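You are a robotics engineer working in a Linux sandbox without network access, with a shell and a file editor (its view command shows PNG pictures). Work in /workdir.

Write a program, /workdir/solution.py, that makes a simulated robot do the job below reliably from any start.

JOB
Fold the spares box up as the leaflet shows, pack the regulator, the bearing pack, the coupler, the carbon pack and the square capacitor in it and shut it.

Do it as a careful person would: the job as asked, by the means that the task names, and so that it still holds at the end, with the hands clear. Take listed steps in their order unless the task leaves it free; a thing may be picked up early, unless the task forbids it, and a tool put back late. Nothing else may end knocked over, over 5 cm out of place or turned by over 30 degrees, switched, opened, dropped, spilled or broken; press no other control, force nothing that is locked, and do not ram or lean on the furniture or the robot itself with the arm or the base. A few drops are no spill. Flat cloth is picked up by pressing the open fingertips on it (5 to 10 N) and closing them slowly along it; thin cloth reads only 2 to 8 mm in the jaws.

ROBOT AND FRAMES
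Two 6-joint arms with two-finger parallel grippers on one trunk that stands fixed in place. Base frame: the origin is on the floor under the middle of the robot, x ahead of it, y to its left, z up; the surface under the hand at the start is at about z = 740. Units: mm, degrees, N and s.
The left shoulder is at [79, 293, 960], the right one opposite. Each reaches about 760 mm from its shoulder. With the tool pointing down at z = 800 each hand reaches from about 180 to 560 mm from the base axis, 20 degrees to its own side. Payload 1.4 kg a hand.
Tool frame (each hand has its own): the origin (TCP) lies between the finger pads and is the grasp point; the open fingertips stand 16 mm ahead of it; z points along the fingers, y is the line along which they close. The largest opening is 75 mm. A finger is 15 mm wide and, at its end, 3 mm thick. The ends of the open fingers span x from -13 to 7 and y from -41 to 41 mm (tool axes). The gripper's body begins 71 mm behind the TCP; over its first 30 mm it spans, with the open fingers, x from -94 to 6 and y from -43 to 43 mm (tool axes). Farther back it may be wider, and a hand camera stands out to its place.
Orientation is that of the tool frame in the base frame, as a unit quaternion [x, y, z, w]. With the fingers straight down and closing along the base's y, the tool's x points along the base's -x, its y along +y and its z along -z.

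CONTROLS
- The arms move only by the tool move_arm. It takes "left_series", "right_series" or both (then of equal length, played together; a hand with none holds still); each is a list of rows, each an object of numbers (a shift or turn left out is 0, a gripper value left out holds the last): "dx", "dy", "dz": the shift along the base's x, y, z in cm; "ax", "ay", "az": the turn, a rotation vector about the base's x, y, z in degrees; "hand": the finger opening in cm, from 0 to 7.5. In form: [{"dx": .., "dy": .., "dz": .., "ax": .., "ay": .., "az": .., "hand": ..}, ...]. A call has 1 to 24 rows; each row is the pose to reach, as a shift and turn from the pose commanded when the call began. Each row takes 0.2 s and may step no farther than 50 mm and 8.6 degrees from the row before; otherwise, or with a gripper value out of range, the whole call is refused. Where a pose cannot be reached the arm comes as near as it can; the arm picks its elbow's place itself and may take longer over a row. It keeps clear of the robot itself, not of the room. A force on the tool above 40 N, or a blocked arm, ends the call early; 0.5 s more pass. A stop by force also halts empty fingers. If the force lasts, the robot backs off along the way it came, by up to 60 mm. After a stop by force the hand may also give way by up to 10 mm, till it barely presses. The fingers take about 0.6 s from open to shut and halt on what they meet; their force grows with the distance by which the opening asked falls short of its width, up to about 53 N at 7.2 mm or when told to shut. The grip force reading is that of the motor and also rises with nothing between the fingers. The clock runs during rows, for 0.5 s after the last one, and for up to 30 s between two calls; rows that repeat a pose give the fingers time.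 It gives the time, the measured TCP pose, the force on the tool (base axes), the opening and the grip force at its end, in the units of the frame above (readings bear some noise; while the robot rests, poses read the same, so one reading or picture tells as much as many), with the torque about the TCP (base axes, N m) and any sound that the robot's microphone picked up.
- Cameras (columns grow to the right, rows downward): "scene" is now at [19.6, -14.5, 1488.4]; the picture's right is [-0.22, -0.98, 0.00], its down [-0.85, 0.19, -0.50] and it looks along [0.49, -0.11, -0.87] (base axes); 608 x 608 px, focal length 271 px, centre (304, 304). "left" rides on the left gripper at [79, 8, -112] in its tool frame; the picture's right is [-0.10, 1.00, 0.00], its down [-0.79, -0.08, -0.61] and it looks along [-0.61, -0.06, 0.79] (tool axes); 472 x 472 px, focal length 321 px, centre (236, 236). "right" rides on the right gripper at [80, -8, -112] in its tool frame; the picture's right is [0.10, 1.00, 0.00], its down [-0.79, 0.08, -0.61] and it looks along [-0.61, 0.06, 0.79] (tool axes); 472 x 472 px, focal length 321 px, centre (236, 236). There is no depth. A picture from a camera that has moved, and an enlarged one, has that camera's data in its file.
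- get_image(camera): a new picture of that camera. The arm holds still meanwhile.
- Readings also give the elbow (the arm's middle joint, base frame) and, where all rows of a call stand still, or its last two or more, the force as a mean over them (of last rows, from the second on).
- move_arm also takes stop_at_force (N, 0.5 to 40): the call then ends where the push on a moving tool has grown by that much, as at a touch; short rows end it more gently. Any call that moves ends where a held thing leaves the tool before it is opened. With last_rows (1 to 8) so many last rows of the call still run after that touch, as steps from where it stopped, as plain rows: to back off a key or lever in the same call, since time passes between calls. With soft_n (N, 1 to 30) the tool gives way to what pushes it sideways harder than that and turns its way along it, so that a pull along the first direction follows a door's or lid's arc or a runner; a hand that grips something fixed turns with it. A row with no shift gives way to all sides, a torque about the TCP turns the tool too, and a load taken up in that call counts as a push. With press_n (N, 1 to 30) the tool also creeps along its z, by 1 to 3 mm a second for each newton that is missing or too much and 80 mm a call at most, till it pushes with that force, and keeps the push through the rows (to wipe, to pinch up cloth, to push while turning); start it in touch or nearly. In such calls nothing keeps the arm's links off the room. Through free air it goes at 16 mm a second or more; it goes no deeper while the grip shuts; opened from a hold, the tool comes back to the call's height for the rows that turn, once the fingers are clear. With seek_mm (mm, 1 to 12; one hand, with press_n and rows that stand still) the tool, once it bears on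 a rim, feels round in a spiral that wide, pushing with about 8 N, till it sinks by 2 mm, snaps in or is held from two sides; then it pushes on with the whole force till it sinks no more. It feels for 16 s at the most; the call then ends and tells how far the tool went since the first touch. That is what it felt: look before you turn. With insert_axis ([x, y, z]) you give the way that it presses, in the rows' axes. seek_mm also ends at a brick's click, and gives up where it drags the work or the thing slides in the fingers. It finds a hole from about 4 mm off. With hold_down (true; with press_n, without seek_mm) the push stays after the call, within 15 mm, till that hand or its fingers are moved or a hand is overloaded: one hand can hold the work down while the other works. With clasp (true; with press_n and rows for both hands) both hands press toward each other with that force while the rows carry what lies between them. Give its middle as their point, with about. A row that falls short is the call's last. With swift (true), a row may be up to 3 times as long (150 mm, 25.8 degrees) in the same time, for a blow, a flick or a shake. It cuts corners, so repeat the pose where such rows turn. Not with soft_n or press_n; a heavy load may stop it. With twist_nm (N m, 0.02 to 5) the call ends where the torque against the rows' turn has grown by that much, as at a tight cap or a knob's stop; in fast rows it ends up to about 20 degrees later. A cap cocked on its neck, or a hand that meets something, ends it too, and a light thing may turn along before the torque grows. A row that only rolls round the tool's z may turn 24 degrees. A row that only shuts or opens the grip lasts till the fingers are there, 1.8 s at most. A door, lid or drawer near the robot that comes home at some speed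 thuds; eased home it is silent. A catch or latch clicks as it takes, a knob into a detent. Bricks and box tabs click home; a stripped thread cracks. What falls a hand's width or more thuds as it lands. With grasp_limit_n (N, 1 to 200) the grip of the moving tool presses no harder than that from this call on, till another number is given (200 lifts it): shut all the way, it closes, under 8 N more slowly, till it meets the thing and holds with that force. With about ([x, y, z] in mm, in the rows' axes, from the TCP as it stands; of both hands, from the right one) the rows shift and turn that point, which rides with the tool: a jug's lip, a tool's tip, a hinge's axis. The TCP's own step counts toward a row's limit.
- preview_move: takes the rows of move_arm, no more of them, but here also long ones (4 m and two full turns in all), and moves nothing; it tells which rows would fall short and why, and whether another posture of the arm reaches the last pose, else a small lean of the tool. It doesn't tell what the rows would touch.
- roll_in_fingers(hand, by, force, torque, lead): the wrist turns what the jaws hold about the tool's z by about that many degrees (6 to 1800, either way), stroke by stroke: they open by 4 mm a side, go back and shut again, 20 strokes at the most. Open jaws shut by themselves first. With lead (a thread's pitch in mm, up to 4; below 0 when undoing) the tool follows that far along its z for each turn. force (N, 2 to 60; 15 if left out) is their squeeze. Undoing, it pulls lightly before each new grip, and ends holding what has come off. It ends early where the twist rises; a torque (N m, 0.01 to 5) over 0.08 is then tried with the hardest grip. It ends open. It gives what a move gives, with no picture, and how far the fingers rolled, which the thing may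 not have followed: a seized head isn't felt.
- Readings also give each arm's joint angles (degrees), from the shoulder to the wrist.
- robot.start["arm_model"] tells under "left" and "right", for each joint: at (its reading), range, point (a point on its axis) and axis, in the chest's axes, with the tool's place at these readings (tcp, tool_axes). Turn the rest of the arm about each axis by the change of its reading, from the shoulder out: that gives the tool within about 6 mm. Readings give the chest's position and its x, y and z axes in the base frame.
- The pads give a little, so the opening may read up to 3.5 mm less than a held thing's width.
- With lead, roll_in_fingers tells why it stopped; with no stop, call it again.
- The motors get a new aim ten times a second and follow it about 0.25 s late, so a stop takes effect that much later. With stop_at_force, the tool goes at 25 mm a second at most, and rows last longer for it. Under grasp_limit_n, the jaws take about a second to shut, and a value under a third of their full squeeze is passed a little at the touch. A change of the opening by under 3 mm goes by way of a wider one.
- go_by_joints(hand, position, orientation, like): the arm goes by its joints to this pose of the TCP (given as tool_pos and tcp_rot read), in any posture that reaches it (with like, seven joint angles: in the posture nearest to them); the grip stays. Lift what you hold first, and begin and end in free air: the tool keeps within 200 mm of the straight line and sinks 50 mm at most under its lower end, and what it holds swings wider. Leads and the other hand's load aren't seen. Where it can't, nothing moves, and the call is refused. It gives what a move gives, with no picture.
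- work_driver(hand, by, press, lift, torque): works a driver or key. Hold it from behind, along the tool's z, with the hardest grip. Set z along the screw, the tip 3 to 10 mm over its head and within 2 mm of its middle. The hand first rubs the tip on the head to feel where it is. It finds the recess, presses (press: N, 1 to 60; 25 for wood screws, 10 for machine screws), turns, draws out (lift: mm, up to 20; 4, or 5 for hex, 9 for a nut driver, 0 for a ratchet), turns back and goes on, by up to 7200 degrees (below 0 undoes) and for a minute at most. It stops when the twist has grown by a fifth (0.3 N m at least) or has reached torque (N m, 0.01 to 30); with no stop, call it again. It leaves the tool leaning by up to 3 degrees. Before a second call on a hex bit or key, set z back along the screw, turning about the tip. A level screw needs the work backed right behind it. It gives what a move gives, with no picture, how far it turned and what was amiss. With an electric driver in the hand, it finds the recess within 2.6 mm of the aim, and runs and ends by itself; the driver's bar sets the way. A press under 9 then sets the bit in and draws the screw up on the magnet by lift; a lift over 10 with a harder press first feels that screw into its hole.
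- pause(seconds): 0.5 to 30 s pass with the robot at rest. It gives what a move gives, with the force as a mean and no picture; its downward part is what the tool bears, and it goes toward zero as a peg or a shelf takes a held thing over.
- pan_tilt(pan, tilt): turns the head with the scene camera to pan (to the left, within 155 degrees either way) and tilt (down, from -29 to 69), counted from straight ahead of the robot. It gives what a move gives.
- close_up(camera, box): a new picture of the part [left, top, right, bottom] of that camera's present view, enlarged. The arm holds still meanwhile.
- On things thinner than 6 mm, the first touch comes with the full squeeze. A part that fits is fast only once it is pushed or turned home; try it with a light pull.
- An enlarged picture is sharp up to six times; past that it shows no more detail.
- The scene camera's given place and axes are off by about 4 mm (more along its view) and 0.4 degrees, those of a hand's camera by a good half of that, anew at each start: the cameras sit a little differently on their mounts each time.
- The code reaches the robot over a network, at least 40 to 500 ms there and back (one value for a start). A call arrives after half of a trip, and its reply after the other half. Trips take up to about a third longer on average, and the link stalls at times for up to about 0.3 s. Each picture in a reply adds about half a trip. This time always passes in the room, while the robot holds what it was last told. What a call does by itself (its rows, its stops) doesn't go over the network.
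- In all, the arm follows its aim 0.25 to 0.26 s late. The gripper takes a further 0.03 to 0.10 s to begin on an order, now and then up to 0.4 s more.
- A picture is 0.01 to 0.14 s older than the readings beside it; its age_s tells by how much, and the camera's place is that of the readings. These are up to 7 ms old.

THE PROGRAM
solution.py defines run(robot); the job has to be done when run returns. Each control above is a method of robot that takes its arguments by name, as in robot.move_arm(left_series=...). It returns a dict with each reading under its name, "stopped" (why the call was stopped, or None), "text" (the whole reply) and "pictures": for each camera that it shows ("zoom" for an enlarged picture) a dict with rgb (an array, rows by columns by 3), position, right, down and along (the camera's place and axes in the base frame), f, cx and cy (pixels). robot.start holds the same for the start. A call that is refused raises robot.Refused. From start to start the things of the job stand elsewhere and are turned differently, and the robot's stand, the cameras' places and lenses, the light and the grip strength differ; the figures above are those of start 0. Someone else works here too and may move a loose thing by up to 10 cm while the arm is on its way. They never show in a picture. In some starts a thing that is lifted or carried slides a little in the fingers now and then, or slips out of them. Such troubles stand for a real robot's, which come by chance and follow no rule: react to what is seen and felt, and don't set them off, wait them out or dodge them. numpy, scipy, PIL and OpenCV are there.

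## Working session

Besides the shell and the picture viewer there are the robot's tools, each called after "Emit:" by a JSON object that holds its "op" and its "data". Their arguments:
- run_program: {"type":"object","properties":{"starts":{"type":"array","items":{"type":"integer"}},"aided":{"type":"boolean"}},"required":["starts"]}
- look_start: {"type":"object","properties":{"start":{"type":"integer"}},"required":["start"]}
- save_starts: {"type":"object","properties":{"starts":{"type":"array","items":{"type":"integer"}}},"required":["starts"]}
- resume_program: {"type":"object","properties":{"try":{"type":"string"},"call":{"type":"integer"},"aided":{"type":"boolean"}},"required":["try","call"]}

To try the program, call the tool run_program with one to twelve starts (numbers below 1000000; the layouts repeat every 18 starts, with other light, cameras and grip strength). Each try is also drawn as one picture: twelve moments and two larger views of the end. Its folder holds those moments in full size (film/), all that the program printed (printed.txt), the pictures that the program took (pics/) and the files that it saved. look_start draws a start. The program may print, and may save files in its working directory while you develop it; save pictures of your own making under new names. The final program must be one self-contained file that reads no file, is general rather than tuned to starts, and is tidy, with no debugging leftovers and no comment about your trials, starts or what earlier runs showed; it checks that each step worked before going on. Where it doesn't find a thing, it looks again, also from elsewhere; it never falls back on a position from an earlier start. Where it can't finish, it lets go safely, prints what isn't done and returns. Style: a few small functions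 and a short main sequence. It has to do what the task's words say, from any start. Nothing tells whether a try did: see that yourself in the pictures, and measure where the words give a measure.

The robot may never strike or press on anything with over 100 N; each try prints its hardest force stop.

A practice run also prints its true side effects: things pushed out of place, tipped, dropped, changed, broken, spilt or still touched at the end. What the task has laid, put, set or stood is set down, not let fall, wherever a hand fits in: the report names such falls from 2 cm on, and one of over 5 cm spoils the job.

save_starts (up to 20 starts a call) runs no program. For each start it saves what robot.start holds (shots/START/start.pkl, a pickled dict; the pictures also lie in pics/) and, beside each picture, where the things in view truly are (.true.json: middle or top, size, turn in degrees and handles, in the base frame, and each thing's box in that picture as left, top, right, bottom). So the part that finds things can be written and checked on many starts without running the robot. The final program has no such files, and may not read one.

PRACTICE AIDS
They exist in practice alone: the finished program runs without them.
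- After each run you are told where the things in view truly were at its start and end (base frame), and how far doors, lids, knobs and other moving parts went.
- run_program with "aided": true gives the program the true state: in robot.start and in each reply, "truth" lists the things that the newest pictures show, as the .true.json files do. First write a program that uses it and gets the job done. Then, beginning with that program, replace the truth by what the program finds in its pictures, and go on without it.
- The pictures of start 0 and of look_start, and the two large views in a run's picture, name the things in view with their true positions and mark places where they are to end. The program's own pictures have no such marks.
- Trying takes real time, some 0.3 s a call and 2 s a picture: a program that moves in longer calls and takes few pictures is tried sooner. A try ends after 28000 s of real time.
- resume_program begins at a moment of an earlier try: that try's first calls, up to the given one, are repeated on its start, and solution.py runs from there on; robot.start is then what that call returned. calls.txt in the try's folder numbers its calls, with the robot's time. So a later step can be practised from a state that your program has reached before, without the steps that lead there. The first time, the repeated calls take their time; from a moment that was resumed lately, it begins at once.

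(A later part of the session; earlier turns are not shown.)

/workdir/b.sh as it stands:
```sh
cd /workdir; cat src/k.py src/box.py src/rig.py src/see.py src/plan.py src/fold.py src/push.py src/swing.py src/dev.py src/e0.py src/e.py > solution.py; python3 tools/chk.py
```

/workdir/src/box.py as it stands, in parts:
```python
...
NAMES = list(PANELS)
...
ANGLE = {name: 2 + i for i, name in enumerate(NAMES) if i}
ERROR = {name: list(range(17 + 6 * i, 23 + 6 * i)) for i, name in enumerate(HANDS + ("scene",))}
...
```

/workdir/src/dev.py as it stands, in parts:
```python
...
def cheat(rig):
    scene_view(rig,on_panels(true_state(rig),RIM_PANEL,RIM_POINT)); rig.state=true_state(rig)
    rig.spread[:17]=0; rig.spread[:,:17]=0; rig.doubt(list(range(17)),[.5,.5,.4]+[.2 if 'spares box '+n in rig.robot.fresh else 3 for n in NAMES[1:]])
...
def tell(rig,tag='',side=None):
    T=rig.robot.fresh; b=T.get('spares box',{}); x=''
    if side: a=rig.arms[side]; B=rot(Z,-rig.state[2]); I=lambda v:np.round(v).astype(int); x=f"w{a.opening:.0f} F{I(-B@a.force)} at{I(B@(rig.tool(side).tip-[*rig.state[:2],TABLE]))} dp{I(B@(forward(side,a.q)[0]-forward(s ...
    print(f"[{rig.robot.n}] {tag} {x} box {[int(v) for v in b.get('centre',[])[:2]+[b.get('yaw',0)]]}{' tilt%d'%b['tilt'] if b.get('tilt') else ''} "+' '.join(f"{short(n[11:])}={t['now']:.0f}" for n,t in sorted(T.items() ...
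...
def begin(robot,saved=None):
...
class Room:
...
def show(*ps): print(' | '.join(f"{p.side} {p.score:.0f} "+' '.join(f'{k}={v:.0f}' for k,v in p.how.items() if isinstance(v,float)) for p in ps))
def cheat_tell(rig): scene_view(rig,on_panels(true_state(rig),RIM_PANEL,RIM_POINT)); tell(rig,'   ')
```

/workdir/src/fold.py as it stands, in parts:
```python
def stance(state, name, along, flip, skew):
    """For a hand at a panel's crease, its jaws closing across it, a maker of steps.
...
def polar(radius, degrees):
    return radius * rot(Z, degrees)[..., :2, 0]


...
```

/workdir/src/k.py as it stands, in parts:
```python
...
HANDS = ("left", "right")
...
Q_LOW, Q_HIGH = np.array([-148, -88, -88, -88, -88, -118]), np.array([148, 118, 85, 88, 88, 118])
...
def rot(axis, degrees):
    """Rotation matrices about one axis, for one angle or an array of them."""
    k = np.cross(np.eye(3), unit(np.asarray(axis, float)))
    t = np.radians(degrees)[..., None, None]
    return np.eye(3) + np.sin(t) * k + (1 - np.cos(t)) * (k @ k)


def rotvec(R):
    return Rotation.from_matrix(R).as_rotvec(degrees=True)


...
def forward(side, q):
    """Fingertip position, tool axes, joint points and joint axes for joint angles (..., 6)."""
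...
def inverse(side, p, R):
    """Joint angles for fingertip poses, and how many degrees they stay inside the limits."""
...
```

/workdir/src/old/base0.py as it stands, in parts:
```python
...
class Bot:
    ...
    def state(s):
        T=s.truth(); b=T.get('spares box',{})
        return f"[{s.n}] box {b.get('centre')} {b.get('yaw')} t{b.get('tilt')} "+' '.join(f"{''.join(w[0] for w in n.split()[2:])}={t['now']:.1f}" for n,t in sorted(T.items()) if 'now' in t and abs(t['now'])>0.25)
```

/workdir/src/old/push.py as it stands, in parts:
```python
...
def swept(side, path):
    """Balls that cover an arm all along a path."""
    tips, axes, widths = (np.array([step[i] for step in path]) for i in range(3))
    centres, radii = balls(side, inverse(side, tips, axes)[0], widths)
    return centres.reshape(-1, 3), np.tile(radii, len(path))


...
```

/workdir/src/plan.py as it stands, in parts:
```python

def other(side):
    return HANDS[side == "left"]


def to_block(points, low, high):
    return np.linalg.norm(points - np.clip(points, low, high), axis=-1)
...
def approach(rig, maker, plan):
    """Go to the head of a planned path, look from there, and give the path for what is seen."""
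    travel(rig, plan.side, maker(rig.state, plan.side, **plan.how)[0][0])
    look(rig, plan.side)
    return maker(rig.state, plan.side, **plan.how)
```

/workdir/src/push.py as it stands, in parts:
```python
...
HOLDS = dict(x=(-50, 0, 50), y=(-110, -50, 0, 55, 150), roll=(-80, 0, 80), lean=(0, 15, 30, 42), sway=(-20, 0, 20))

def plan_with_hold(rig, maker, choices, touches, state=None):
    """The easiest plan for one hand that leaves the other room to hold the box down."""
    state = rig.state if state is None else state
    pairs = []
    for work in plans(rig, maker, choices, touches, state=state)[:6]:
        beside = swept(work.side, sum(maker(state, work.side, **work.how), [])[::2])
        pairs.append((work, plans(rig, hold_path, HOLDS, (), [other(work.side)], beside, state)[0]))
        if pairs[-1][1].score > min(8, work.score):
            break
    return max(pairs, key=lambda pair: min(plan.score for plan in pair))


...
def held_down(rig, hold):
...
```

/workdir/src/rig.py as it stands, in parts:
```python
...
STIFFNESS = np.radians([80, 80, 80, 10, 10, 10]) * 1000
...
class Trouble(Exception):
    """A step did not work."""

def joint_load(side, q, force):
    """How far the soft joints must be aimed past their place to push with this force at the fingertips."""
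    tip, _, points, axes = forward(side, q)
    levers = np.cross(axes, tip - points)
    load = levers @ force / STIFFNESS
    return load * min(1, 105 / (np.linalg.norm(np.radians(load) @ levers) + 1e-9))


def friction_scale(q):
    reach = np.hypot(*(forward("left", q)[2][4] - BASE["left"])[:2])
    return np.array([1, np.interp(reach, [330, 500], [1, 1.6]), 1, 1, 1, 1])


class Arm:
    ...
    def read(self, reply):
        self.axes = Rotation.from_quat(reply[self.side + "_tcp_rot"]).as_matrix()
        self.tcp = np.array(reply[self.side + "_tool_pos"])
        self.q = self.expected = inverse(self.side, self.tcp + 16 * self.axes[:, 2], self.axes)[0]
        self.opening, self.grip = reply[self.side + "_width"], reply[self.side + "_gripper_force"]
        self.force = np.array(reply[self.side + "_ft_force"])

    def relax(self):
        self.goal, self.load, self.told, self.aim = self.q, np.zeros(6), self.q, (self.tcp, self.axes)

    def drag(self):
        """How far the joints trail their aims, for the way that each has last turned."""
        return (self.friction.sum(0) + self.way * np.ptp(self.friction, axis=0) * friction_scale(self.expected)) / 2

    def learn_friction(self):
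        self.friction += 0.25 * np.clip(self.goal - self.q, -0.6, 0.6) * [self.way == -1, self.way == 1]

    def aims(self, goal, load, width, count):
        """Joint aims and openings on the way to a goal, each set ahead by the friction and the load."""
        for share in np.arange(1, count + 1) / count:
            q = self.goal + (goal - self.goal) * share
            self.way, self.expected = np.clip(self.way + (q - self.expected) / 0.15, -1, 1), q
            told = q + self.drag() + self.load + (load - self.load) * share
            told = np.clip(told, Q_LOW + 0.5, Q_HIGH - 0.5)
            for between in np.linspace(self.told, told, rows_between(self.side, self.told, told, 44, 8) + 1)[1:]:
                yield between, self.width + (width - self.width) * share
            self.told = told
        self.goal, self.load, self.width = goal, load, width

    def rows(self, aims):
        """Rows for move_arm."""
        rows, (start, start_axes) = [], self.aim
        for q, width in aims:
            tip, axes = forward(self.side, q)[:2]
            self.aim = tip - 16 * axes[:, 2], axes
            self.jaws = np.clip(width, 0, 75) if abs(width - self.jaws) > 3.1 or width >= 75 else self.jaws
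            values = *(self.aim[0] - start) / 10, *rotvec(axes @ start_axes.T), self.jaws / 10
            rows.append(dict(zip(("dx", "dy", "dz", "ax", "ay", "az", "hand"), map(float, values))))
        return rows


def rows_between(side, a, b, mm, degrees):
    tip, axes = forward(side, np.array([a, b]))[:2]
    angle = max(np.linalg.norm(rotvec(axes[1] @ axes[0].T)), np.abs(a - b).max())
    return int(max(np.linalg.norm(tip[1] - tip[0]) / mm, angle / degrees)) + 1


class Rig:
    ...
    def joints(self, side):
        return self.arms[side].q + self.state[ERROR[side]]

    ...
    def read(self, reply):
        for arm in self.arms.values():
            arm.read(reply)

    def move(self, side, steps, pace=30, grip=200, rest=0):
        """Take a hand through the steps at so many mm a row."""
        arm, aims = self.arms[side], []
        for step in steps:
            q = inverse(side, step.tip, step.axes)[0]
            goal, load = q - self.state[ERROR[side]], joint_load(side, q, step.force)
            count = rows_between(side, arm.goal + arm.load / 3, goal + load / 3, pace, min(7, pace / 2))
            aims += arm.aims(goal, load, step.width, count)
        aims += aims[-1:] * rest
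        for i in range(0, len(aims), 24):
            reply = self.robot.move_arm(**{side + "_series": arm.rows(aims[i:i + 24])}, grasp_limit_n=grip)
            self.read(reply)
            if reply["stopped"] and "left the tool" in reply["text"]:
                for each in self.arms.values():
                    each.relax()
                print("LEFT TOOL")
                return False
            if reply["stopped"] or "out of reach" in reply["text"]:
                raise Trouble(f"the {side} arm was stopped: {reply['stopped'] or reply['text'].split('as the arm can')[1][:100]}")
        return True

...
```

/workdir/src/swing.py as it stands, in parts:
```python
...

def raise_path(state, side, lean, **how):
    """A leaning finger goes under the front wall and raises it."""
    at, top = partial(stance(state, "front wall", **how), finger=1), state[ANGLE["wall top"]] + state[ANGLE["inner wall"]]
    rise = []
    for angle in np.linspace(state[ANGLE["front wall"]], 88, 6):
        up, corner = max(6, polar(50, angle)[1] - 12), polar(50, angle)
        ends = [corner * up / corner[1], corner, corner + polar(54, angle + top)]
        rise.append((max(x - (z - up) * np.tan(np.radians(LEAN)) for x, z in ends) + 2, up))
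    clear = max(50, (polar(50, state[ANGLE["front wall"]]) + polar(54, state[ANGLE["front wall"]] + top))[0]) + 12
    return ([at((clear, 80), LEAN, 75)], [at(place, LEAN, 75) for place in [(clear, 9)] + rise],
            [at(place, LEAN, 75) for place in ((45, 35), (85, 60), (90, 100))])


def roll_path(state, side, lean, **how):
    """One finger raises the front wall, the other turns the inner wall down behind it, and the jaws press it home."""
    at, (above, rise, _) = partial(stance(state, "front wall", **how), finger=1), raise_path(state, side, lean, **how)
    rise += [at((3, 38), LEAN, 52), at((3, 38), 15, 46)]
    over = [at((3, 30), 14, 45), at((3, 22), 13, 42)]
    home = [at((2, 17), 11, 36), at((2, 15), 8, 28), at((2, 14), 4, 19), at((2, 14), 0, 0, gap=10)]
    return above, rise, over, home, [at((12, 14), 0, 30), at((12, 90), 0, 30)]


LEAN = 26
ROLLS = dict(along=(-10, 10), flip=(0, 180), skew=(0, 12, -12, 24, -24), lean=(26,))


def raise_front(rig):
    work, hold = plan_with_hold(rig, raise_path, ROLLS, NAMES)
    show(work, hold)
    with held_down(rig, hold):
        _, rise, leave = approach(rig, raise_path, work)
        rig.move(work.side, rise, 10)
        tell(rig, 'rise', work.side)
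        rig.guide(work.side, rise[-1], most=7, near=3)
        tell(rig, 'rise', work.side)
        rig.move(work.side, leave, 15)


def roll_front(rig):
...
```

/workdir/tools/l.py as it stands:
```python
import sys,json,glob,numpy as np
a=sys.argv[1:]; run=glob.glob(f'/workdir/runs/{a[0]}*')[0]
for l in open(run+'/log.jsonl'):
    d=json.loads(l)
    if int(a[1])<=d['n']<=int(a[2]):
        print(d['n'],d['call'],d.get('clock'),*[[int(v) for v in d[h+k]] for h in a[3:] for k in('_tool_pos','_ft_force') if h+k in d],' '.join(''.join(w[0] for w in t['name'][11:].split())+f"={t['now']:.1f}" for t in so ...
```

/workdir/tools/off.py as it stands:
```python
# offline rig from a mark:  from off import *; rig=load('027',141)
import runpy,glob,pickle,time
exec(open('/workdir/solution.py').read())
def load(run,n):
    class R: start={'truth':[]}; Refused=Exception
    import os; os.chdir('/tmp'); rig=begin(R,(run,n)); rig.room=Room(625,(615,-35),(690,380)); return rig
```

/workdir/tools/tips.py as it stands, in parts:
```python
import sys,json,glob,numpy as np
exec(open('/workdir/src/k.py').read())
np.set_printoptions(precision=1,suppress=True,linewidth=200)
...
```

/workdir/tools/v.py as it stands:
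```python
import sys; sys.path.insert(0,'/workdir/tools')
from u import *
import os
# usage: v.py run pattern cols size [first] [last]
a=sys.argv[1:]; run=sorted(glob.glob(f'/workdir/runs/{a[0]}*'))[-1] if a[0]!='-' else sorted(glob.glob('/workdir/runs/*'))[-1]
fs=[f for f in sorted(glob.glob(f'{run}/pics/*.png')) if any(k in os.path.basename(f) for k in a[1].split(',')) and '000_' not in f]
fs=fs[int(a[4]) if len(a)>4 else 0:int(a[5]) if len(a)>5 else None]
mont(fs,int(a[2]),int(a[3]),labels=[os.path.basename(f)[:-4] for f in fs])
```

View /workdir/start0/pics/000_scene.png

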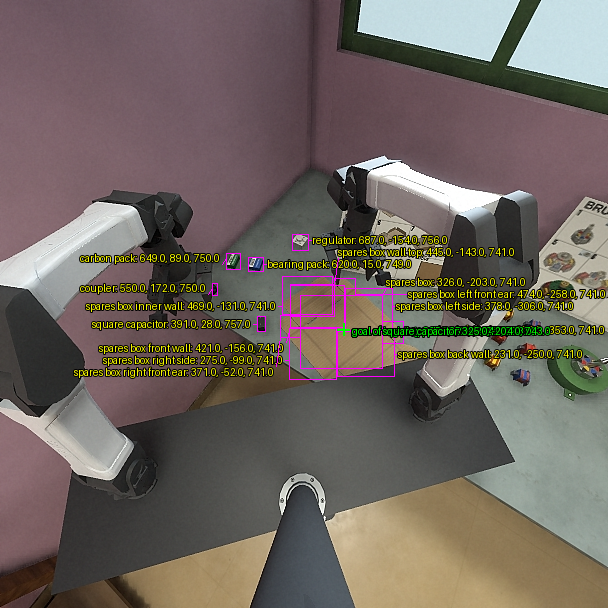

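```bash
cd /workdir && python3 - <<'E'
import re
s=open('src/push.py').read()
s=s.replace("""        beside = swept(work.side, sum(maker(state, work.side, **work.how), [])[::2])
""","""        centres, radii = swept(work.side, sum(maker(state, work.side, **work.how), [])[::2])
        beside = centres, radii + 25
""")
open('src/push.py','w').write(s)
E
sh b.sh; cat > /tmp/t.py <<'E'
exec(open('/workdir/tools/off.py').read()); rig=load('042',160)
print(rig.state[:17])
for p in (raise_path,roll_path): show(*plan_with_hold(rig,p,ROLLS,NAMES))
E
python3 /tmp/t.py; cat runs/043*/printed.txt
```

```text
[ 401.  -109.   149.    17.1    1.3    1.2   -0.2    1.1    0.1   83.6   73.5   69.7    0.4   84.7   73.    69.     0.1]
left 11 along=-10 flip=0 skew=-12 lean=26 | right 16 x=0 y=150 roll=-80 lean=0 sway=0
left 11 along=-10 flip=0 skew=-12 lean=26 | right 16 x=0 y=150 roll=-80 lean=0 sway=0
[161]   box [401, -109, 149] fw=17 iw=1 lbe=69 lfe=73 rbe=70 rfe=74 rs=84 wt=1
left 11 along=-10 flip=0 skew=-12 lean=26 | right 16 x=0 y=55 roll=80 lean=15 sway=0
[170] rise w75 F[-3  4  4] at[  8 -70  47] dp[ -2 -19 -10] box [401, -109, 149] fw=58 lfe=80 rfe=80 rs=77 wt=4
the left arm was stopped: : row 1 (row 1: the arm would meet the other arm; short by 7.0 mm and 1.0 degrees)
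right_tool_pos: [
```

Emit:
{"op": "resume_program", "data": {"try": "042_start12", "call": 160, "aided": true}}

```text
start 12: the program ran to its end; ended at 674 s after 69 calls; force stops 0; side effects: spares box inner is still touched; picture: runs/044_start12/film.png
truly, at the start (base frame, mm): spares box middle [421.0, -156.0, 741.0], turned 153.0 degrees; regulator middle [669.0, -109.0, 756.0], turned -48.0 degrees; spares box inside top [420.0, -157.0, 743.0], turned 153.0 degrees; bearing pack middle [592.0, 174.0, 749.0], turned 11.0 degrees; coupler middle [712.0, -67.0, 750.0], turned 134.0 degrees; carbon pack middle [556.0, 54.0, 750.0], turned 9.0 degrees; square capacitor middle [629.0, 18.0, 757.0], turned -178.0 degrees; spares box back wall middle [373.0, -250.0, 741.0], turned to -0.0 degrees (shut 90.0, open 0.0); spares box left back ear middle [476.0, -302.0, 741.0], turned to 0.0 degrees (shut 90.0, open 0.0); spares box lid middle [327.0, -339.0, 741.0], turned to 0.0 degrees (shut 90.0, open 0.0); spares box right back ear middle [270.0, -197.0, 741.0], turned to 0.0 degrees (shut 90.0, open 0.0); spares box left side middle [524.0, -209.0, 741.0], turned to 0.0 degrees (shut 90.0, open 0.0); spares box right side middle [318.0, -103.0, 741.0], turned to 0.0 degrees (shut 90.0, open 0.0); spares box left lid wing middle [419.0, -390.0, 741.0], turned to 0.0 degrees (shut 90.0, open 0.0); spares box right lid wing middle [232.0, -294.0, 741.0], turned to 0.0 degrees (shut 90.0, open 0.0); spares box front wall middle [469.0, -62.0, 741.0], turned to -0.0 degrees (shut 90.0, open 0.0)
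truly, at the end (base frame, mm): spares box middle [378.0, -153.0, 743.0], turned 149.0 degrees; regulator middle [669.0, -109.0, 756.0], turned -48.0 degrees; spares box inside top [377.0, -155.0, 745.0], turned 149.0 degrees; carbon pack middle [570.0, 69.0, 750.0], turned -7.0 degrees; square capacitor middle [629.0, 18.0, 757.0], turned -178.0 degrees; spares box inner wall middle [435.0, -57.0, 814.0], turned to -0.2 degrees (shut 90.0, open 0.0); spares box wall top middle [435.0, -58.0, 787.0], turned to 34.5 degrees (shut 90.0, open 0.0); spares box front wall middle [427.0, -71.0, 765.0], turned to 51.3 degrees (shut 90.0, open 0.0); spares box right front ear middle [360.0, -44.0, 776.0], turned to 74.7 degrees (shut 90.0, open 0.0); spares box back wall middle [324.0, -244.0, 742.0], turned to 1.3 degrees (shut 90.0, open 0.0); spares box right back ear middle [269.0, -191.0, 772.0], turned to 69.3 degrees (shut 90.0, open 0.0); spares box left back ear middle [396.0, -267.0, 771.0], turned to 68.5 degrees (shut 90.0, open 0.0); spares box left front ear middle [482.0, -116.0, 776.0], turned to 75.0 degrees (shut 90.0, open 0.0); spares box lid middle [272.0, -330.0, 741.0], turned to 0.1 degrees (shut 90.0, open 0.0); spares box right side middle [293.0, -103.0, 767.0], turned to 73.6 degrees (shut 90.0, open 0.0); spares box right lid wing middle [180.0, -279.0, 742.0], turned to 0.2 degrees (shut 90.0, open 0.0)
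truly, parts that move: spares box back wall turns from 90 (shut) to 0 (open) degrees: -0 at the start, -0.2 to 6.9 on the way, 1.3 at the end; spares box left back ear turns from 90 (shut) to 0 (open) degrees: 0 at the start, 0 to 69 on the way, 68.5 at the end; spares box lid turns from 90 (shut) to 0 (open) degrees: 0 at the start, 0 to 7.7 on the way, 0.1 at the end; spares box right back ear turns from 90 (shut) to 0 (open) degrees: 0 at the start, 0 to 69.7 on the way, 69.3 at the end; spares box left side turns from 90 (shut) to 0 (open) degrees: 0 at the start, 0 to 76.2 on the way, 76.2 at the end; spares box right side turns from 90 (shut) to 0 (open) degrees: 0 at the start, 0 to 83.6 on the way, 73.6 at the end; spares box left lid wing turns from 90 (shut) to 0 (open) degrees: 0 at the start, 0 to 0.5 on the way, 0.5 at the end; spares box right lid wing turns from 90 (shut) to 0 (open) degrees: 0 at the start, 0 to 0.2 on the way, 0.2 at the end
9 -69  48] dp[ -1 -18  -9] box [401, -109, 149] tilt4 bw=4 fw=51 iw=3 lfe=77 rfe=78 wt=5
[172] rise w75 F[15  7  2] at[ 10 -60  54] dp[ 0 -9 -3] box [401, -109, 149] tilt4 fw=62 iw=-2 lfe=81 rfe=81 wt=-2
[175]   box [402, -109, 149] bw=-0 fw=29 iw=1 lfe=74 rfe=73 wt=1
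left 12 along=0 flip=0 skew=-20
miss -0.5 [180] cmdw 59 g0 w64 F[7 1 1] at[  -1 -133   13] dp[-2 -4  1] box [400, -110, 148] fw=26 iw=3 ls=76 rs=76 wt=4
[181] cmdw 54 g7 w56 F[ -9   4 -16] at[   0 -135    0] dp[-1 -4 -4] box [398, -113, 148] tilt1 fw=1 iw=14 wt=31
[182] cmdw 47 g0 w47 F[ -4   5 -21] at[   1 -128    6] dp[ 1 -3 -5] box [398, -113, 148] tilt1 iw=14 wt=57
[183] cmdw 15 g0 w18 F[ 10  -1 -16] at[   0 -112    8] dp[-1 -5 -2] box [399, -113, 148] tilt1 iw=11 wt=109
[186]       box [398, -113, 148] fw=10 iw=1 wt=65
right 15 along=0 flip=0 skew=-13
miss -0.8 [192] cmdw 19 g0 w24 F[ -2  -4 -14] at[   3 -104   10] dp[ 3 -1  0] box [395, -118, 149] fw=0 iw=4 lfe=74 rfe=74 wt=116
[195]       box [395, -120, 149] fw=10 iw=1 lfe=74 rfe=73 wt=69
right 15 along=0 flip=0 skew=-13
miss -1.9 miss 0.8 [202] cmdw 19 g1 w20 F[ -2  -3 -11] at[   3 -104    8] dp[ 3  1 -2] box [391, -125, 149] fw=0 iw=5 wt=120
[205]       box [391, -127, 149] fw=10 iw=1 wt=69
left 11 along=-10 flip=0 skew=-12 lean=26 | right 16 x=0 y=150 roll=-80 lean=0 sway=0
[212] rise w75 F[-1  3  6] at[ 10 -94  30] dp[  0 -12 -10] box [391, -127, 149] fw=19
[213] rise w75 F[-1  5  4] at[  9 -79  46] dp[ -1 -28 -12] box [391, -127, 149] fw=47
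[214] rise w52 F[10  2  0] at[  9 -81  43] dp[ -1 -20 -10] box [391, -127, 149] tilt1 bw=1 fw=57 lfe=78 rfe=78
[215] rise w48 F[-15   5  -1] at[  9 -78  47] dp[ -2 -16   0] box [391, -127, 149] tilt6 bw=5 fw=55 l=2 rfe=77
[218] 3N w48 F[2 3 3] at[  8 -79  37] dp[ -2 -16  -1] box [391, -127, 149] tilt6 fw=51 lfe=75 rfe=75
[221] 0N w42 F[-15   7  -3] at[  8 -79  32] dp[ -2 -14   3] box [391, -127, 149] tilt5 fw=57 lfe=78 l=0 rfe=78
[222] home g20.2 w38 F[-18   6  -3] at[  8 -82  23] dp[ -2 -16   0] box [391, -127, 149] tilt2 bw=2 fw=62 lfe=80 rfe=80 wt=67
LEFT TOOL
[223] home g1.2 w29 F[-1  2  0] at[  7 -94  23] dp[0 0 0] box [392, -128, 148] tilt1 bw=0 fw=57 iw=-0 lfe=78 rfe=78 wt=57
[224] home g2.2 w21 F[-13   8  -3] at[  6 -96  21] dp[ -5 -22   3] box [392, -129, 148] fw=59 iw=-2 wt=54
[225] home g56.1 w2 F[-13   5  -4] at[  7 -82  29] dp[-3 -4 13] box [391, -130, 148] fw=90 lfe=90 rfe=90 wt=5
[226]      box [391, -130, 148] 
[229]   box [378, -153, 149] tilt1 fw=51 iw=-0 lfe=75 rfe=75 wt=34
```

View /workdir/runs/044_start12/film.png

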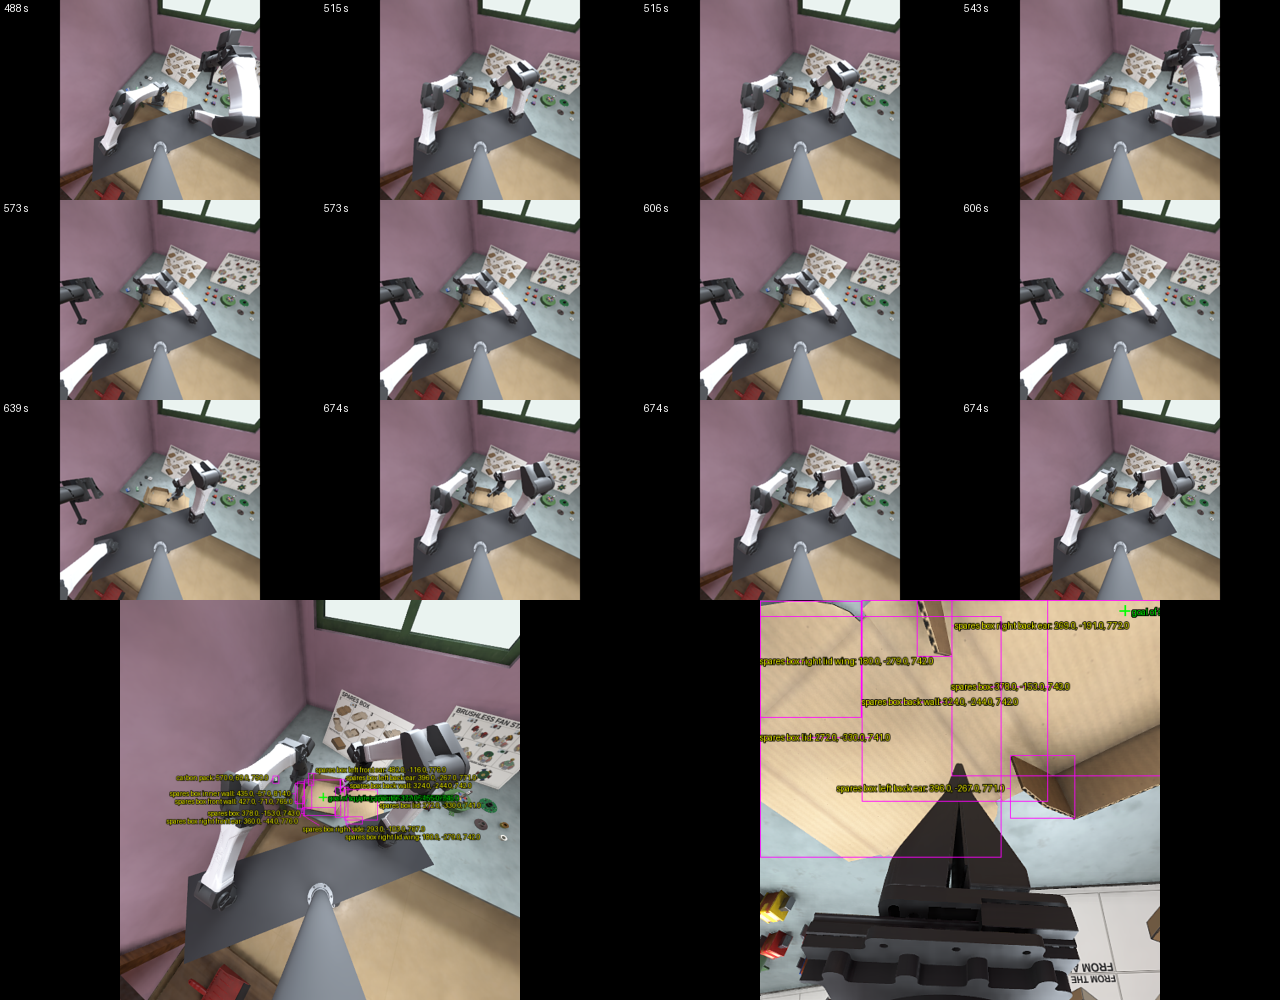

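```bash
cd /workdir && ls runs/044*/pics | tail -60 | tr '\n' ' '; head -8 runs/044*/printed.txt; python3 tools/v.py 044 213_,214_,215_,218_,221_,222_,223_,224_ 4 400
```

```text
208_zoom.json 208_zoom.png 209_zoom.json 209_zoom.png 216_left.json 216_left.png 224_zoom.json 224_zoom.png 227_left.json 227_left.png 236_zoom.json 236_zoom.png 239_right.json 239_right.png 246_zoom.json 246_zoom.png 249_right.json 249_right.png 257_zoom.json 257_zoom.png 264_left.json 264_left.png 279_zoom.json 279_zoom.png 283_zoom.json 283_zoom.png [161]   box [401, -109, 149] fw=17 iw=1 lbe=69 rbe=70 rfe=74 rs=84 wt=1
left 11 along=-10 flip=0 skew=-12 lean=26 | right 16 x=0 y=150 roll=-80 lean=0 sway=0
[169] rise w75 F[-4  4  4] at[  9 -69  48] dp[ -1 -18  -9] box [401, -109, 149] tilt4 bw=4 fw=51 iw=3 lfe=77 rfe=78 wt=5
[172] rise w75 F[15  7  2] at[ 10 -60  54] dp[ 0 -9 -3] box [401, -109, 149] tilt4 fw=62 iw=-2 lfe=81 rfe=81 wt=-2
[175]   box [402, -109, 149] bw=-0 fw=29 iw=1 lfe=74 rfe=73 wt=1
left 12 along=0 flip=0 skew=-20
miss -0.5 [180] cmdw 59 g0 w64 F[7 1 1] at[  -1 -133   13] dp[-2 -4  1] box [400, -110, 148] fw=26 iw=3 ls=76 rs=76 wt=4
[181] cmdw 54 g7 w56 F[ -9   4 -16] at[   0 -135    0] dp[-1 -4 -4] box [398, -113, 148] tilt1 fw=1 iw=14 wt=31
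```

```bash
cd /workdir && cat runs/041*/printed.txt | cut -c1-170; echo; cat runs/040*/printed.txt | tail -22 | cut -c1-170; python3 tools/l.py 044 181 205 | cut -c1-150 | head -30
```

```text
[150]   box [403, -99, 150] lbe=69 lfe=73 ls=85 rbe=70 rfe=73 rs=83
right -0 along=-55 flip=180 skew=30 follow=0 | left -0 x=-35 y=-156 roll=80 lean=30 sway=-20
[162] tipped w3 F[  0 -14  -5] at[ -93 -108   71] dp[ -2  49 -12] box [424, -68, 150] tilt45 bw=-7 fw=2 iw=27 ls=88 wt=16
[163]      box [424, -68, 150] tilt45 
[167]   box [399, -95, 149] bw=0 iw=13 lfe=69 ls=85 wt=5
right 14 along=0 flip=180 skew=15 follow=0 | left 8 x=-0 y=-102 roll=80 lean=15 sway=-20
[179] tipped w3 F[ 7 -6  8] at[-99 -38  64] dp[ -8  36 -14] box [421, -81, 156] tilt33 bw=-2 fw=28 lfe=73 ls=84 wt=6
[180]      box [421, -81, 156] tilt33 
[184]   box [393, -89, 149] bw=0 fw=10 ls=81 rfe=72 wt=5
left 12 along=-10 flip=0 skew=-12 lean=20 | right 16 x=0 y=150 roll=-80 lean=0 sway=0
[192] 0N w55 F[ 1  1 -4] at[  12 -212   16] dp[2 1 0] box [393, -89, 149] rlw=1
[195] 8N w54 F[10 12 -1] at[   9 -200   20] dp[ -1 -11   4] box [393, -90, 148] fw=6 iw=21 wt=10
[198] 2N w54 F[-2  1  4] at[   7 -161   54] dp[-3  5  1] box [393, -91, 148] tilt1 fw=37 iw=29 rfe=74 wt=12
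[199] 2N w54 F[14  5  1] at[   8 -127   73] dp[-2  0  0] box [393, -91, 148] tilt1 bw=1 fw=64 lfe=82 rfe=82
[202] 1N w55 F[-3  1  2] at[ 13 -97  70] dp[3 1 1] box [393, -91, 148] bw=-0 fw=90 iw=27 lfe=91 rfe=92 wt=11
[205] 8N w55 F[-3  5 -9] at[ 13 -86  61] dp[3 0 3] box [393, -91, 148] fw=92 iw=42 lfe=95 rfe=94 wt=16
[207] 9N w50 F[ -2   5 -12] at[ 12 -81  52] dp[ 2 -2  3] box [393, -91, 148] iw=65
[210] 8N w46 F[ -2   0 -10] at[  4 -73  44] dp[-6  3  1] box [393, -91, 148] iw=83 lfe=93 rfe=93
LEFT TOOL
[211] home w35 F[-1  1 -1] at[  4 -69  43] dp[0 0 0] box [393, -91, 148] iw=95 lfe=92 rfe=92 wt=15
LEFT TOOL
[212] home w32 F[-1  1  0] at[  4 -70  41] dp[0 0 0] box [393, -91, 148] fw=89 iw=106 lfe=90 rfe=90 wt=14
[213] home w22 F[-10   4  -6] at[  4 -74  38] dp[-6  1 17] box [393, -91, 148] iw=116 wt=22
[214] home w16 F[11 -3 -8] at[  3 -81  38] dp[-7  4 17] box [393, -91, 148] iw=120 wt=32
[215]      box [393, -91, 148] iw=122 wt=33
[218]   box [393, -91, 148] fw=51 iw=68 lfe=83 rfe=82 wt=16

right 13 along=25 flip=180 skew=15 follow=0 | left 12 x=-0 y=-102 roll=80 lean=15 sway=-20
[158] tipped w3 F[ -5 -14   4] at[-95 -37  89] dp[ -4  22 -11] box [419, -79, 152] tilt44 bw=-2 fw=43 lfe=86 ls=89 rfe=76 rs=79 wt=2
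[159]      box [419, -79, 152] tilt44 
[163]   box [396, -93, 149] bw=0 fw=16 iw=1 lfe=72 ls=85 rfe=73
left 12 along=-10 flip=0 skew=-12 lean=20 | right 16 x=0 y=0 roll=-80 lean=30 sway=0
[172] 9N w55 F[ -6   0 -13] at[  10 -219   10] dp[0 0 8] box [397, -92, 149] 
[175] 9N w55 F[ -5   7 -17] at[  10 -216    9] dp[  0 -12   7] box [397, -92, 149] 
[178] 9N w54 F[ 6 11 -4] at[   9 -193   37] dp[-1 -3  6] box [397, -92, 149] fw=30 iw=4 ls=83 wt=5
[181] 2N w55 F[1 0 1] at[  12 -165   53] dp[ 2  2 -2] box [397, -92, 149] fw=54 ls=76 rfe=77 rs=75 wt=6
[184] 3N w55 F[10  4  3] at[  11 -137   66] dp[ 1 -1 -5] box [397, -92, 149] fw=69 iw=5 rfe=83 wt=7
[185] 3N w55 F[14  4  2] at[  10 -107   75] dp[ 0 -3  0] box [397, -92, 149] fw=91 lfe=93 rfe=92
[186] 3N w55 F[16  5  2] at[  10 -103   75] dp[ 0 -4  0] box [397, -92, 149] fw=93 lfe=102 rfe=101 wt=8
[187] 4N w51 F[13  6 -1] at[ 10 -94  74] dp[ 0 -4  1] box [397, -92, 149] fw=95 iw=9 lfe=112 rfe=110 wt=12
[189] 6N w51 F[ 2  6 -5] at[  9 -80  70] dp[-1  0  3] box [397, -92, 149] fw=102 iw=12 lfe=137 ls=70 rfe=143 rs=73 wt=16
[192] 4N w47 F[ 3  1 -8] at[  7 -66  62] dp[-3  7  3] box [397, -93, 149] fw=105 lfe=142 ls=67 rfe=144 rs=68 wt=33
[195] 6N w44 F[ 0  0 -9] at[  7 -64  53] dp[-3  4  4] box [397, -93, 149] rfe=141 rs=66 wt=46
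[196] home w35 F[ -2   3 -14] at[  8 -59  52] dp[-2  7 15] box [397, -93, 149] lfe=146 rfe=146 rs=68 wt=50
[197] home w29 F[-14   2 -10] at[  6 -59  52] dp[-4 10 25] box [397, -93, 149] lfe=151 rfe=151 wt=57
[198] home w19 F[-13   2 -10] at[  4 -63  50] dp[-6 12 29] box [397, -93, 149] fw=108 iw=8 lfe=157 ls=66 rfe=157 rs=66 wt=66
[199] home w0 F[  8  -5 -13] at[  2 -66  51] dp[-8 18 31] box [397, -93, 149] iw=3 lfe=153 ls=65 rfe=153 rs=64
[200]      box [397, -93, 149] 
[203]   box [394, -98, 150] fw=80 iw=2 lfe=90 ls=68 rfe=90 rs=67 wt=38
181 move_arm 540.4 iw=14.4 lbe=68.9 lfe=73.3 ls=76.2 rbe=69.6 rfe=73.2 rs=76.4 wt=30.9
182 move_arm 543.2 iw=13.5 lbe=68.9 lfe=73.3 ls=76.2 rbe=69.6 rfe=73.2 rs=76.4 wt=56.9
183 move_arm 546.0 iw=10.6 lbe=68.9 lfe=73.3 ls=76.2 rbe=69.6 rfe=73.2 rs=76.4 wt=108.8
184 pause 556.8 iw=8.4 lbe=68.9 lfe=73.3 ls=76.2 rbe=69.6 rfe=73.2 rs=76.4 wt=111.6
185 move_arm 559.2 fw=10.1 lbe=68.9 lfe=73.3 ls=76.2 rbe=69.6 rfe=73.1 rs=76.4 wt=65.2
186 close_up None fw=10.1 lbe=68.9 lfe=73.3 ls=76.2 rbe=69.6 rfe=73.1 rs=76.4 wt=65.2
187 move_arm 564.6 lbe=68.9
188 move_arm 569.7 fw=10.1 lbe=68.9 lfe=73.3 ls=76.2 rbe=69.6 rfe=73.1 rs=76.4 wt=65.2
189 get_image None fw=10.1 lbe=68.9 lfe=73.3 ls=76.2 rbe=69.6 rfe=73.1 rs=76.4 wt=65.2
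190 move_arm 573.3 fw=6.9 lbe=68.9 lfe=73.3 ls=76.2 rbe=69.6 rfe=73.1 rs=76.4 wt=65.2
191 move_arm 579.0 iw=8.1 lbe=68.9 lfe=73.2 ls=76.2 rbe=69.6 rfe=73.1 rs=76.4 wt=113.5
192 move_arm 580.5 iw=4.4 lbe=68.8 lfe=74.4 ls=76.2 rbe=69.6 rfe=74.4 rs=76.4 wt=115.7
193 pause 591.3 iw=5.2 lbe=68.8 lfe=73.6 ls=76.2 rbe=69.5 rfe=73.5 rs=76.4 wt=119.1
194 move_arm 594.2 fw=9.6 lbe=68.8 lfe=73.5 ls=76.2 rbe=69.5 rfe=73.4 rs=76.4 wt=68.9
195 close_up None fw=9.6 lbe=68.8 lfe=73.5 ls=76.2 rbe=69.5 rfe=73.4 rs=76.4 wt=68.9
196 move_arm 598.3 fw=9.6 lbe=68.8 lfe=73.5 ls=76.2 rbe=69.5 rfe=73.4 rs=76.4 wt=68.9
197 move_arm 602.0 fw=9.6 lbe=68.8 lfe=73.5 ls=76.2 rbe=69.5 rfe=73.4 rs=76.4 wt=68.9
198 get_image None fw=9.6 lbe=68.8 lfe=73.5 ls=76.2 rbe=69.5 rfe=73.4 rs=76.4 wt=68.9
199 move_arm 605.6 fw=9.1 lbe=68.8 lfe=73.5 ls=76.2 rbe=69.5 rfe=73.4 rs=76.4 wt=68.9
200 move_arm 607.4 fw=6.0 lbe=68.8 lfe=73.5 ls=76.2 rbe=69.5 rfe=73.4 rs=76.4 wt=68.9
201 move_arm 613.0 iw=7.5 lbe=68.7 lfe=73.5 ls=76.2 rbe=69.5 rfe=73.4 rs=76.4 wt=115.9
202 move_arm 614.5 iw=4.6 lbe=68.7 lfe=73.6 ls=76.2 rbe=69.4 rfe=73.5 rs=76.4 wt=119.8
203 pause 625.2 iw=5.1 lbe=68.6 lfe=73.5 ls=76.2 rbe=69.4 rfe=73.4 rs=76.4 wt=118.0
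204 move_arm 628.0 fw=9.6 lbe=68.6 lfe=73.5 ls=76.2 rbe=69.4 rfe=73.4 rs=76.4 wt=69.2
205 close_up None fw=9.6 lbe=68.6 lfe=73.5 ls=76.2 rbe=69.4 rfe=73.4 rs=76.4 wt=69.2
```

```bash
cd /workdir && python3 - <<'E'
import json,numpy as np
exec(open('src/k.py').read())
np.set_printoptions(precision=0,suppress=True,linewidth=200)
for run,a,b in (('044',219,229),('041',209,218)):
  for l in open(f'runs/{run}_start12/log.jsonl'):
    d=json.loads(l)
    if a<=d['n']<=b and 'left_tool_pos' in d:
        o=[]
        for h in HANDS:
            t,R=forward(h,np.array(d['arms'][h]['told']))[:2]; o+= [np.array(d[h+'_tool_pos']), t-16*R[:,2]-d[h+'_tool_pos']]
        print(d['n'],d['clock'],*o, (d['stopped'] or '')[:150])
E
```

```text
219 659.3 [418. -53. 792.] [-12. -20.  -8.] [ 308. -260.  756.] [-14. -10. -14.] 
220 660.3 [418. -53. 792.] [ -6. -25.  -4.] [ 308. -260.  756.] [-14. -10. -14.] 
221 661.2 [418. -54. 790.] [ -8. -22.  -7.] [ 308. -260.  756.] [-14. -10. -14.] 
222 662.8 [420. -52. 780.] [ -5. -17.  -8.] [ 308. -260.  756.] [-14. -10. -14.] 
223 664.8 [427. -42. 780.] [-19. -16. -12.] [ 309. -259.  757.] [-15. -11. -14.] stopped in row 4 (left hand): the held thing left the tool; the commanded pose is now the measured one
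224 667.0 [428. -42. 777.] [-10. -21. -11.] [ 308. -259.  757.] [0. 0. 0.] 
225 668.6 [420. -54. 786.] [ -8.   1. -21.] [ 308. -260.  757.] [0. 0. 0.] 
227 671.4 [416. -56. 844.] [-4. -5. 25.] [ 308. -260.  757.] [1. 0. 0.] 
228 673.6 [412. -57. 845.] [ 0. -5. 24.] [ 320. -257.  832.] [ 2.  3. 11.] 
209 589.0 [421. -22. 802.] [-12.   9. -39.] [ 307. -223.  756.] [-13. -12. -15.] 
210 590.1 [422. -21. 800.] [-13.  18. -40.] [ 307. -223.  756.] [-13. -12. -15.] 
211 592.1 [419. -26. 799.] [-10.   7. -39.] [ 307. -222.  757.] [-13. -13. -16.] stopped in row 5 (left hand): the held thing left the tool; the commanded pose is now the measured one
212 594.5 [418. -26. 797.] [-12.  10. -33.] [ 307. -221.  757.] [ 0. -0. -0.] stopped in row 7 (left hand): the held thing left the tool; the commanded pose is now the measured one
213 597.2 [420. -24. 793.] [-10.   7. -29.] [ 307. -222.  757.] [ 0.  0. -0.] 
214 598.8 [424. -19. 794.] [ -1.  11. -20.] [ 307. -222.  757.] [ 0.  0. -0.] 
216 601.5 [418. -20. 845.] [ 2. -0. 22.] [ 307. -221.  757.] [ 0.  0. -0.] 
217 603.7 [416. -18. 845.] [ 4. -2. 22.] [ 320. -218.  834.] [ 2. -0.  9.] 
```

```bash
cd /workdir
python3 - <<'E'
s=open('/workdir/src/rig.py').read()
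a=s.index("    def relax(self):"); b=s.index("def rows_between")
s=s[:a]+'''    def relax(self):
        self.goal, self.load, self.told, self.aim = self.q, np.zeros(6), self.q, (self.tcp, self.axes)

    def drag(self):
        """How far the joints trail their aims, for the way that each has last turned."""
        return (self.friction.sum(0) + self.way * np.ptp(self.friction, axis=0) * friction_scale(self.expected)) / 2

    def learn_friction(self):
        self.friction += 0.25 * np.clip(self.goal - self.q, -0.6, 0.6) * [self.way == -1, self.way == 1]

    def aims(self, goal, load, width, count):
        """Joint aims and openings on the way to a goal, each set ahead by the friction and the load."""
        for share in np.arange(1, count + 1) / count:
            q = self.goal + (goal - self.goal) * share
            self.way, self.expected = np.clip(self.way + (q - self.expected) / 0.15, -1, 1), q
            told = q + self.drag() + self.load + (load - self.load) * share
            yield np.clip(told, Q_LOW + 0.5, Q_HIGH - 0.5), self.width + (width - self.width) * share
        self.goal, self.load, self.width = goal, load, width

    def bridged(self, aims):
        """The aims, with more put in where a row would be too long."""
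        return [(q, width) for start, (end, width) in zip([self.told] + [q for q, _ in aims], aims)
                for q in np.linspace(start, end, rows_between(self.side, start, end, 44, 8) + 1)[1:]]

    def rows(self, aims):
        """Rows for move_arm."""
        rows, (start, start_axes) = [], self.aim
        for self.told, width in aims:
            tip, axes = forward(self.side, self.told)[:2]
            self.aim = tip - 16 * axes[:, 2], axes
            self.jaws = np.clip(width, 0, 75) if abs(width - self.jaws) > 3.1 or width >= 75 else self.jaws
            values = *(self.aim[0] - start) / 10, *rotvec(axes @ start_axes.T), self.jaws / 10
            rows.append(dict(zip(("dx", "dy", "dz", "ax", "ay", "az", "hand"), map(float, values))))
        return rows


'''+s[b:]
a=s.index("    def move(self")
s=s[:a]+'''    def send(self, side, aims, grip):
        """Play joint aims. Where card slips from the jaws the robot goes slack: then both arms take up their aims again."""
        arm, mate = self.arms[side], self.arms[other(side)]
        while aims:
            aims, held = arm.bridged(aims), [(mate.told, mate.width)]
            reply = self.robot.move_arm(**{side + "_series": arm.rows(aims[:24])}, grasp_limit_n=grip)
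            self.read(reply)
            stop = reply["stopped"] or ""
            if "left the tool" in stop:
                print("LEFT TOOL")
                for each in (arm, mate):
                    each.told, each.aim = each.q, (each.tcp, each.axes)
                self.send(mate.side, held, 200)
            elif stop or "out of reach" in reply["text"]:
                self.recover(side, bool(stop))
                raise Trouble(f"the {side} arm was stopped: {stop or reply['text'].split('as the arm can')[1][:100]}")
            aims = aims[int(re.search(r"row (\\d+)|$", stop)[1] or 24):]

    def recover(self, side, slack):
        """Find out what the arms are told after a call that ended early."""
        arm = self.arms[side]
        if slack:
            self.arms[other(side)].relax()
        else:
            self.read(self.robot.go_by_joints(hand=side, position=(arm.tcp + 10 * Z).tolist(),
                                              orientation=Rotation.from_matrix(arm.axes).as_quat().tolist()))
        arm.relax()

    def move(self, side, steps, pace=30, grip=200, rest=0):
        """Take a hand through the steps at so many mm a row."""
        arm, aims = self.arms[side], []
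        for step in steps:
            q = inverse(side, step.tip, step.axes)[0]
            goal, load = q - self.state[ERROR[side]], joint_load(side, q, step.force)
            count = rows_between(side, arm.goal + arm.load / 3, goal + load / 3, pace, min(7, pace / 2))
            aims += arm.aims(goal, load, step.width, count)
        self.send(side, aims + aims[-1:] * rest, grip)

    def guide(self, side, steps, most, tries=3, near=2.5, pace=10, grip=200):
        """Take a hand through the steps against a load, pushing harder or less as it lags or leads."""
        force = steps[0].force
        for step in steps:
            for _ in range(tries):
                self.move(side, [step._replace(force=force)], pace, grip)
                tip, _, points, axes = forward(side, self.joints(side))
                levers, miss = np.cross(axes, tip - points), step.tip - tip
                force = force + np.linalg.solve(levers.T @ (levers / np.degrees(STIFFNESS)[:, None]), miss)
                force *= min(1, most / (np.linalg.norm(force) + 1e-9))
                if np.linalg.norm(miss) < near:
                    break
            tell(self, f"g{self.arms[side].grip:.0f} ff{np.round(rot(Z,-self.state[2])@force).astype(int)}", side)
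        return force
'''
s=s.replace('''def joint_load(''','''def other(side):
    return HANDS[side == "left"]


def joint_load(''')
open('/workdir/src/rig.py','w').write(s)
s=open('/workdir/src/plan.py').read()
s=s.replace('''def other(side):
    return HANDS[side == "left"]


''','')
open('/workdir/src/plan.py','w').write(s)
s=open('/workdir/src/k.py').read()
open('/workdir/src/k.py','w').write("import re\n"+s)
s=open('/workdir/src/push.py').read()
s=s.replace("def plan_with_hold(rig, maker, choices, touches, state=None):","def plan_with_hold(rig, maker, choices, touches, holds=HOLDS, state=None):").replace("hold_path, HOLDS, ()","hold_path, holds, ()")
open('/workdir/src/push.py','w').write(s)
s=open('/workdir/src/swing.py').read()
s=s[:s.index("def raise_path")]+'''def raise_path(state, side, lean, **how):
    """A leaning finger goes under the front wall and raises it."""
    at, start = partial(stance(state, "front wall", **how), finger=1), state[ANGLE["front wall"]]
    top = state[ANGLE["wall top"]] + state[ANGLE["inner wall"]]
    rise = []
    for angle in np.linspace(start, 86, 6):
        corner = polar(50, angle)
        up = max(5, corner[1] - 12)
        ends = [corner * min(1, up / corner[1]), corner, corner + polar(54, angle + top)]
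        rise.append((max(x - (z - up) * np.tan(np.radians(lean)) for x, z in ends) + 2, up))
    clear = max(50, (polar(50, start) + polar(54, start + top))[0]) + 12
    return ([at((clear + 10, 80), lean, 75)], [at(place, lean, 75) for place in [(clear, 8)] + rise],
            [at(place, lean, 75) for place in ((45, 35), (85, 60), (90, 100))])


def roll_path(state, side, lean, **how):
    """One finger raises the front wall, the other turns the inner wall down behind it, and the jaws press it home."""
    at, (above, rise, _) = partial(stance(state, "front wall", **how), finger=1), raise_path(state, side, lean, **how)
    over = [at((4, 38), lean, 46), at((4, 38), 30, 46), at((4, 36), 18, 44), at((3, 29), 14, 44), at((3, 22), 11, 42),
            at((3, 16), 7, 34), at((2, 14), 4, 25), at((2, 14), 2, 17)]
    return above, rise + over, [at((2, 14), 0, 0, gap=10)], [at((12, 14), 0, 36), at((12, 110), 0, 36)]


ROLLS = dict(along=(-10, 10), flip=(0, 180), skew=(0, 12, -12, 24, -24), lean=(48,))
FLOOR_HOLDS = dict(HOLDS, y=(40, 68))


def roll_front(rig):
    work, hold = plan_with_hold(rig, roll_path, ROLLS, NAMES, FLOOR_HOLDS)
    show(work, hold)
    with held_down(rig, hold):
        _, roll, home, leave = approach(rig, roll_path, work)
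        rig.guide(work.side, roll, most=14)
        rig.move(work.side, home, 8, rest=5)
        tell(rig, f'home g{rig.arms[work.side].grip}', work.side)
        cheat_tell(rig)
        rig.move(work.side, leave, 15)
'''
open('/workdir/src/swing.py','w').write(s)
E
cat > src/e.py <<'E'
def run(robot):
    rig=begin(robot,('044',204)); rig.room=Room(625,(615,-35),(690,380))
    try:
        cheat(rig); tell(rig)
        roll_front(rig); cheat(rig); tell(rig)
    except Trouble as e: print(e)
E
sh b.sh; cat > /tmp/t.py <<'E'
exec(open('/workdir/tools/off.py').read()); rig=load('044',205)
print(rig.state[:17])
for l in (35,42,48): show(*plan_with_hold(rig,roll_path,dict(ROLLS,lean=(l,)),NAMES,FLOOR_HOLDS))
E
python3 /tmp/t.py
```

```text
[ 391.  -127.   149.     9.6   69.2    1.4   -0.1    0.1    0.1   76.4   73.4   69.4    0.2   76.2   73.5   68.6   -0.2]Traceback (most recent call last):
  File "/tmp/t.py", line 3, in <module>
    for l in (35,42,48): show(*plan_with_hold(rig,roll_path,dict(ROLLS,lean=(l,)),NAMES,FLOOR_HOLDS))
                               ~~~~~~~~~~~~~~^^^^^^^^^^^^^^^^^^^^^^^^^^^^^^^^^^^^^^^^^^^^^^^^^^^^^^^
  File "<string>", line 735, in plan_with_hold
  File "<string>", line 523, in plans
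  File "<string>", line 867, in roll_path
  File "<string>", line 859, in raise_path
ValueError: The truth value of an array with more than one element is ambiguous. Use a.any() or a.all()
```

```bash
cd /workdir && python3 - <<'E'
s=open('/workdir/src/swing.py').read()
a=s.index("def raise_path")
t=s[a:].replace("side, lean, **how","side, **how").replace(", lean=(48,))",")").replace(", lean, ",", LEAN, ").replace("radians(lean)","radians(LEAN)").replace("ROLLS = ","LEAN = 48\nROLLS = ")
open('/workdir/src/swing.py','w').write(s[:a]+t)
E
sed -i "s/'044',204/'044',205/" src/e.py
sh b.sh; cat > /tmp/t.py <<'E'
exec(open('/workdir/tools/off.py').read()); rig=load('044',205)
for LEAN in (35,42,48): show(*plan_with_hold(rig,roll_path,ROLLS,NAMES,FLOOR_HOLDS))
E
python3 /tmp/t.py
```

```text
left 10 along=-10 flip=0 skew=-24 | right 13 x=0 y=68 roll=0 lean=30 sway=0
left 10 along=-10 flip=0 skew=-24 | right 13 x=0 y=68 roll=0 lean=30 sway=0
left 10 along=-10 flip=0 skew=-24 | right 13 x=0 y=68 roll=0 lean=30 sway=0
```

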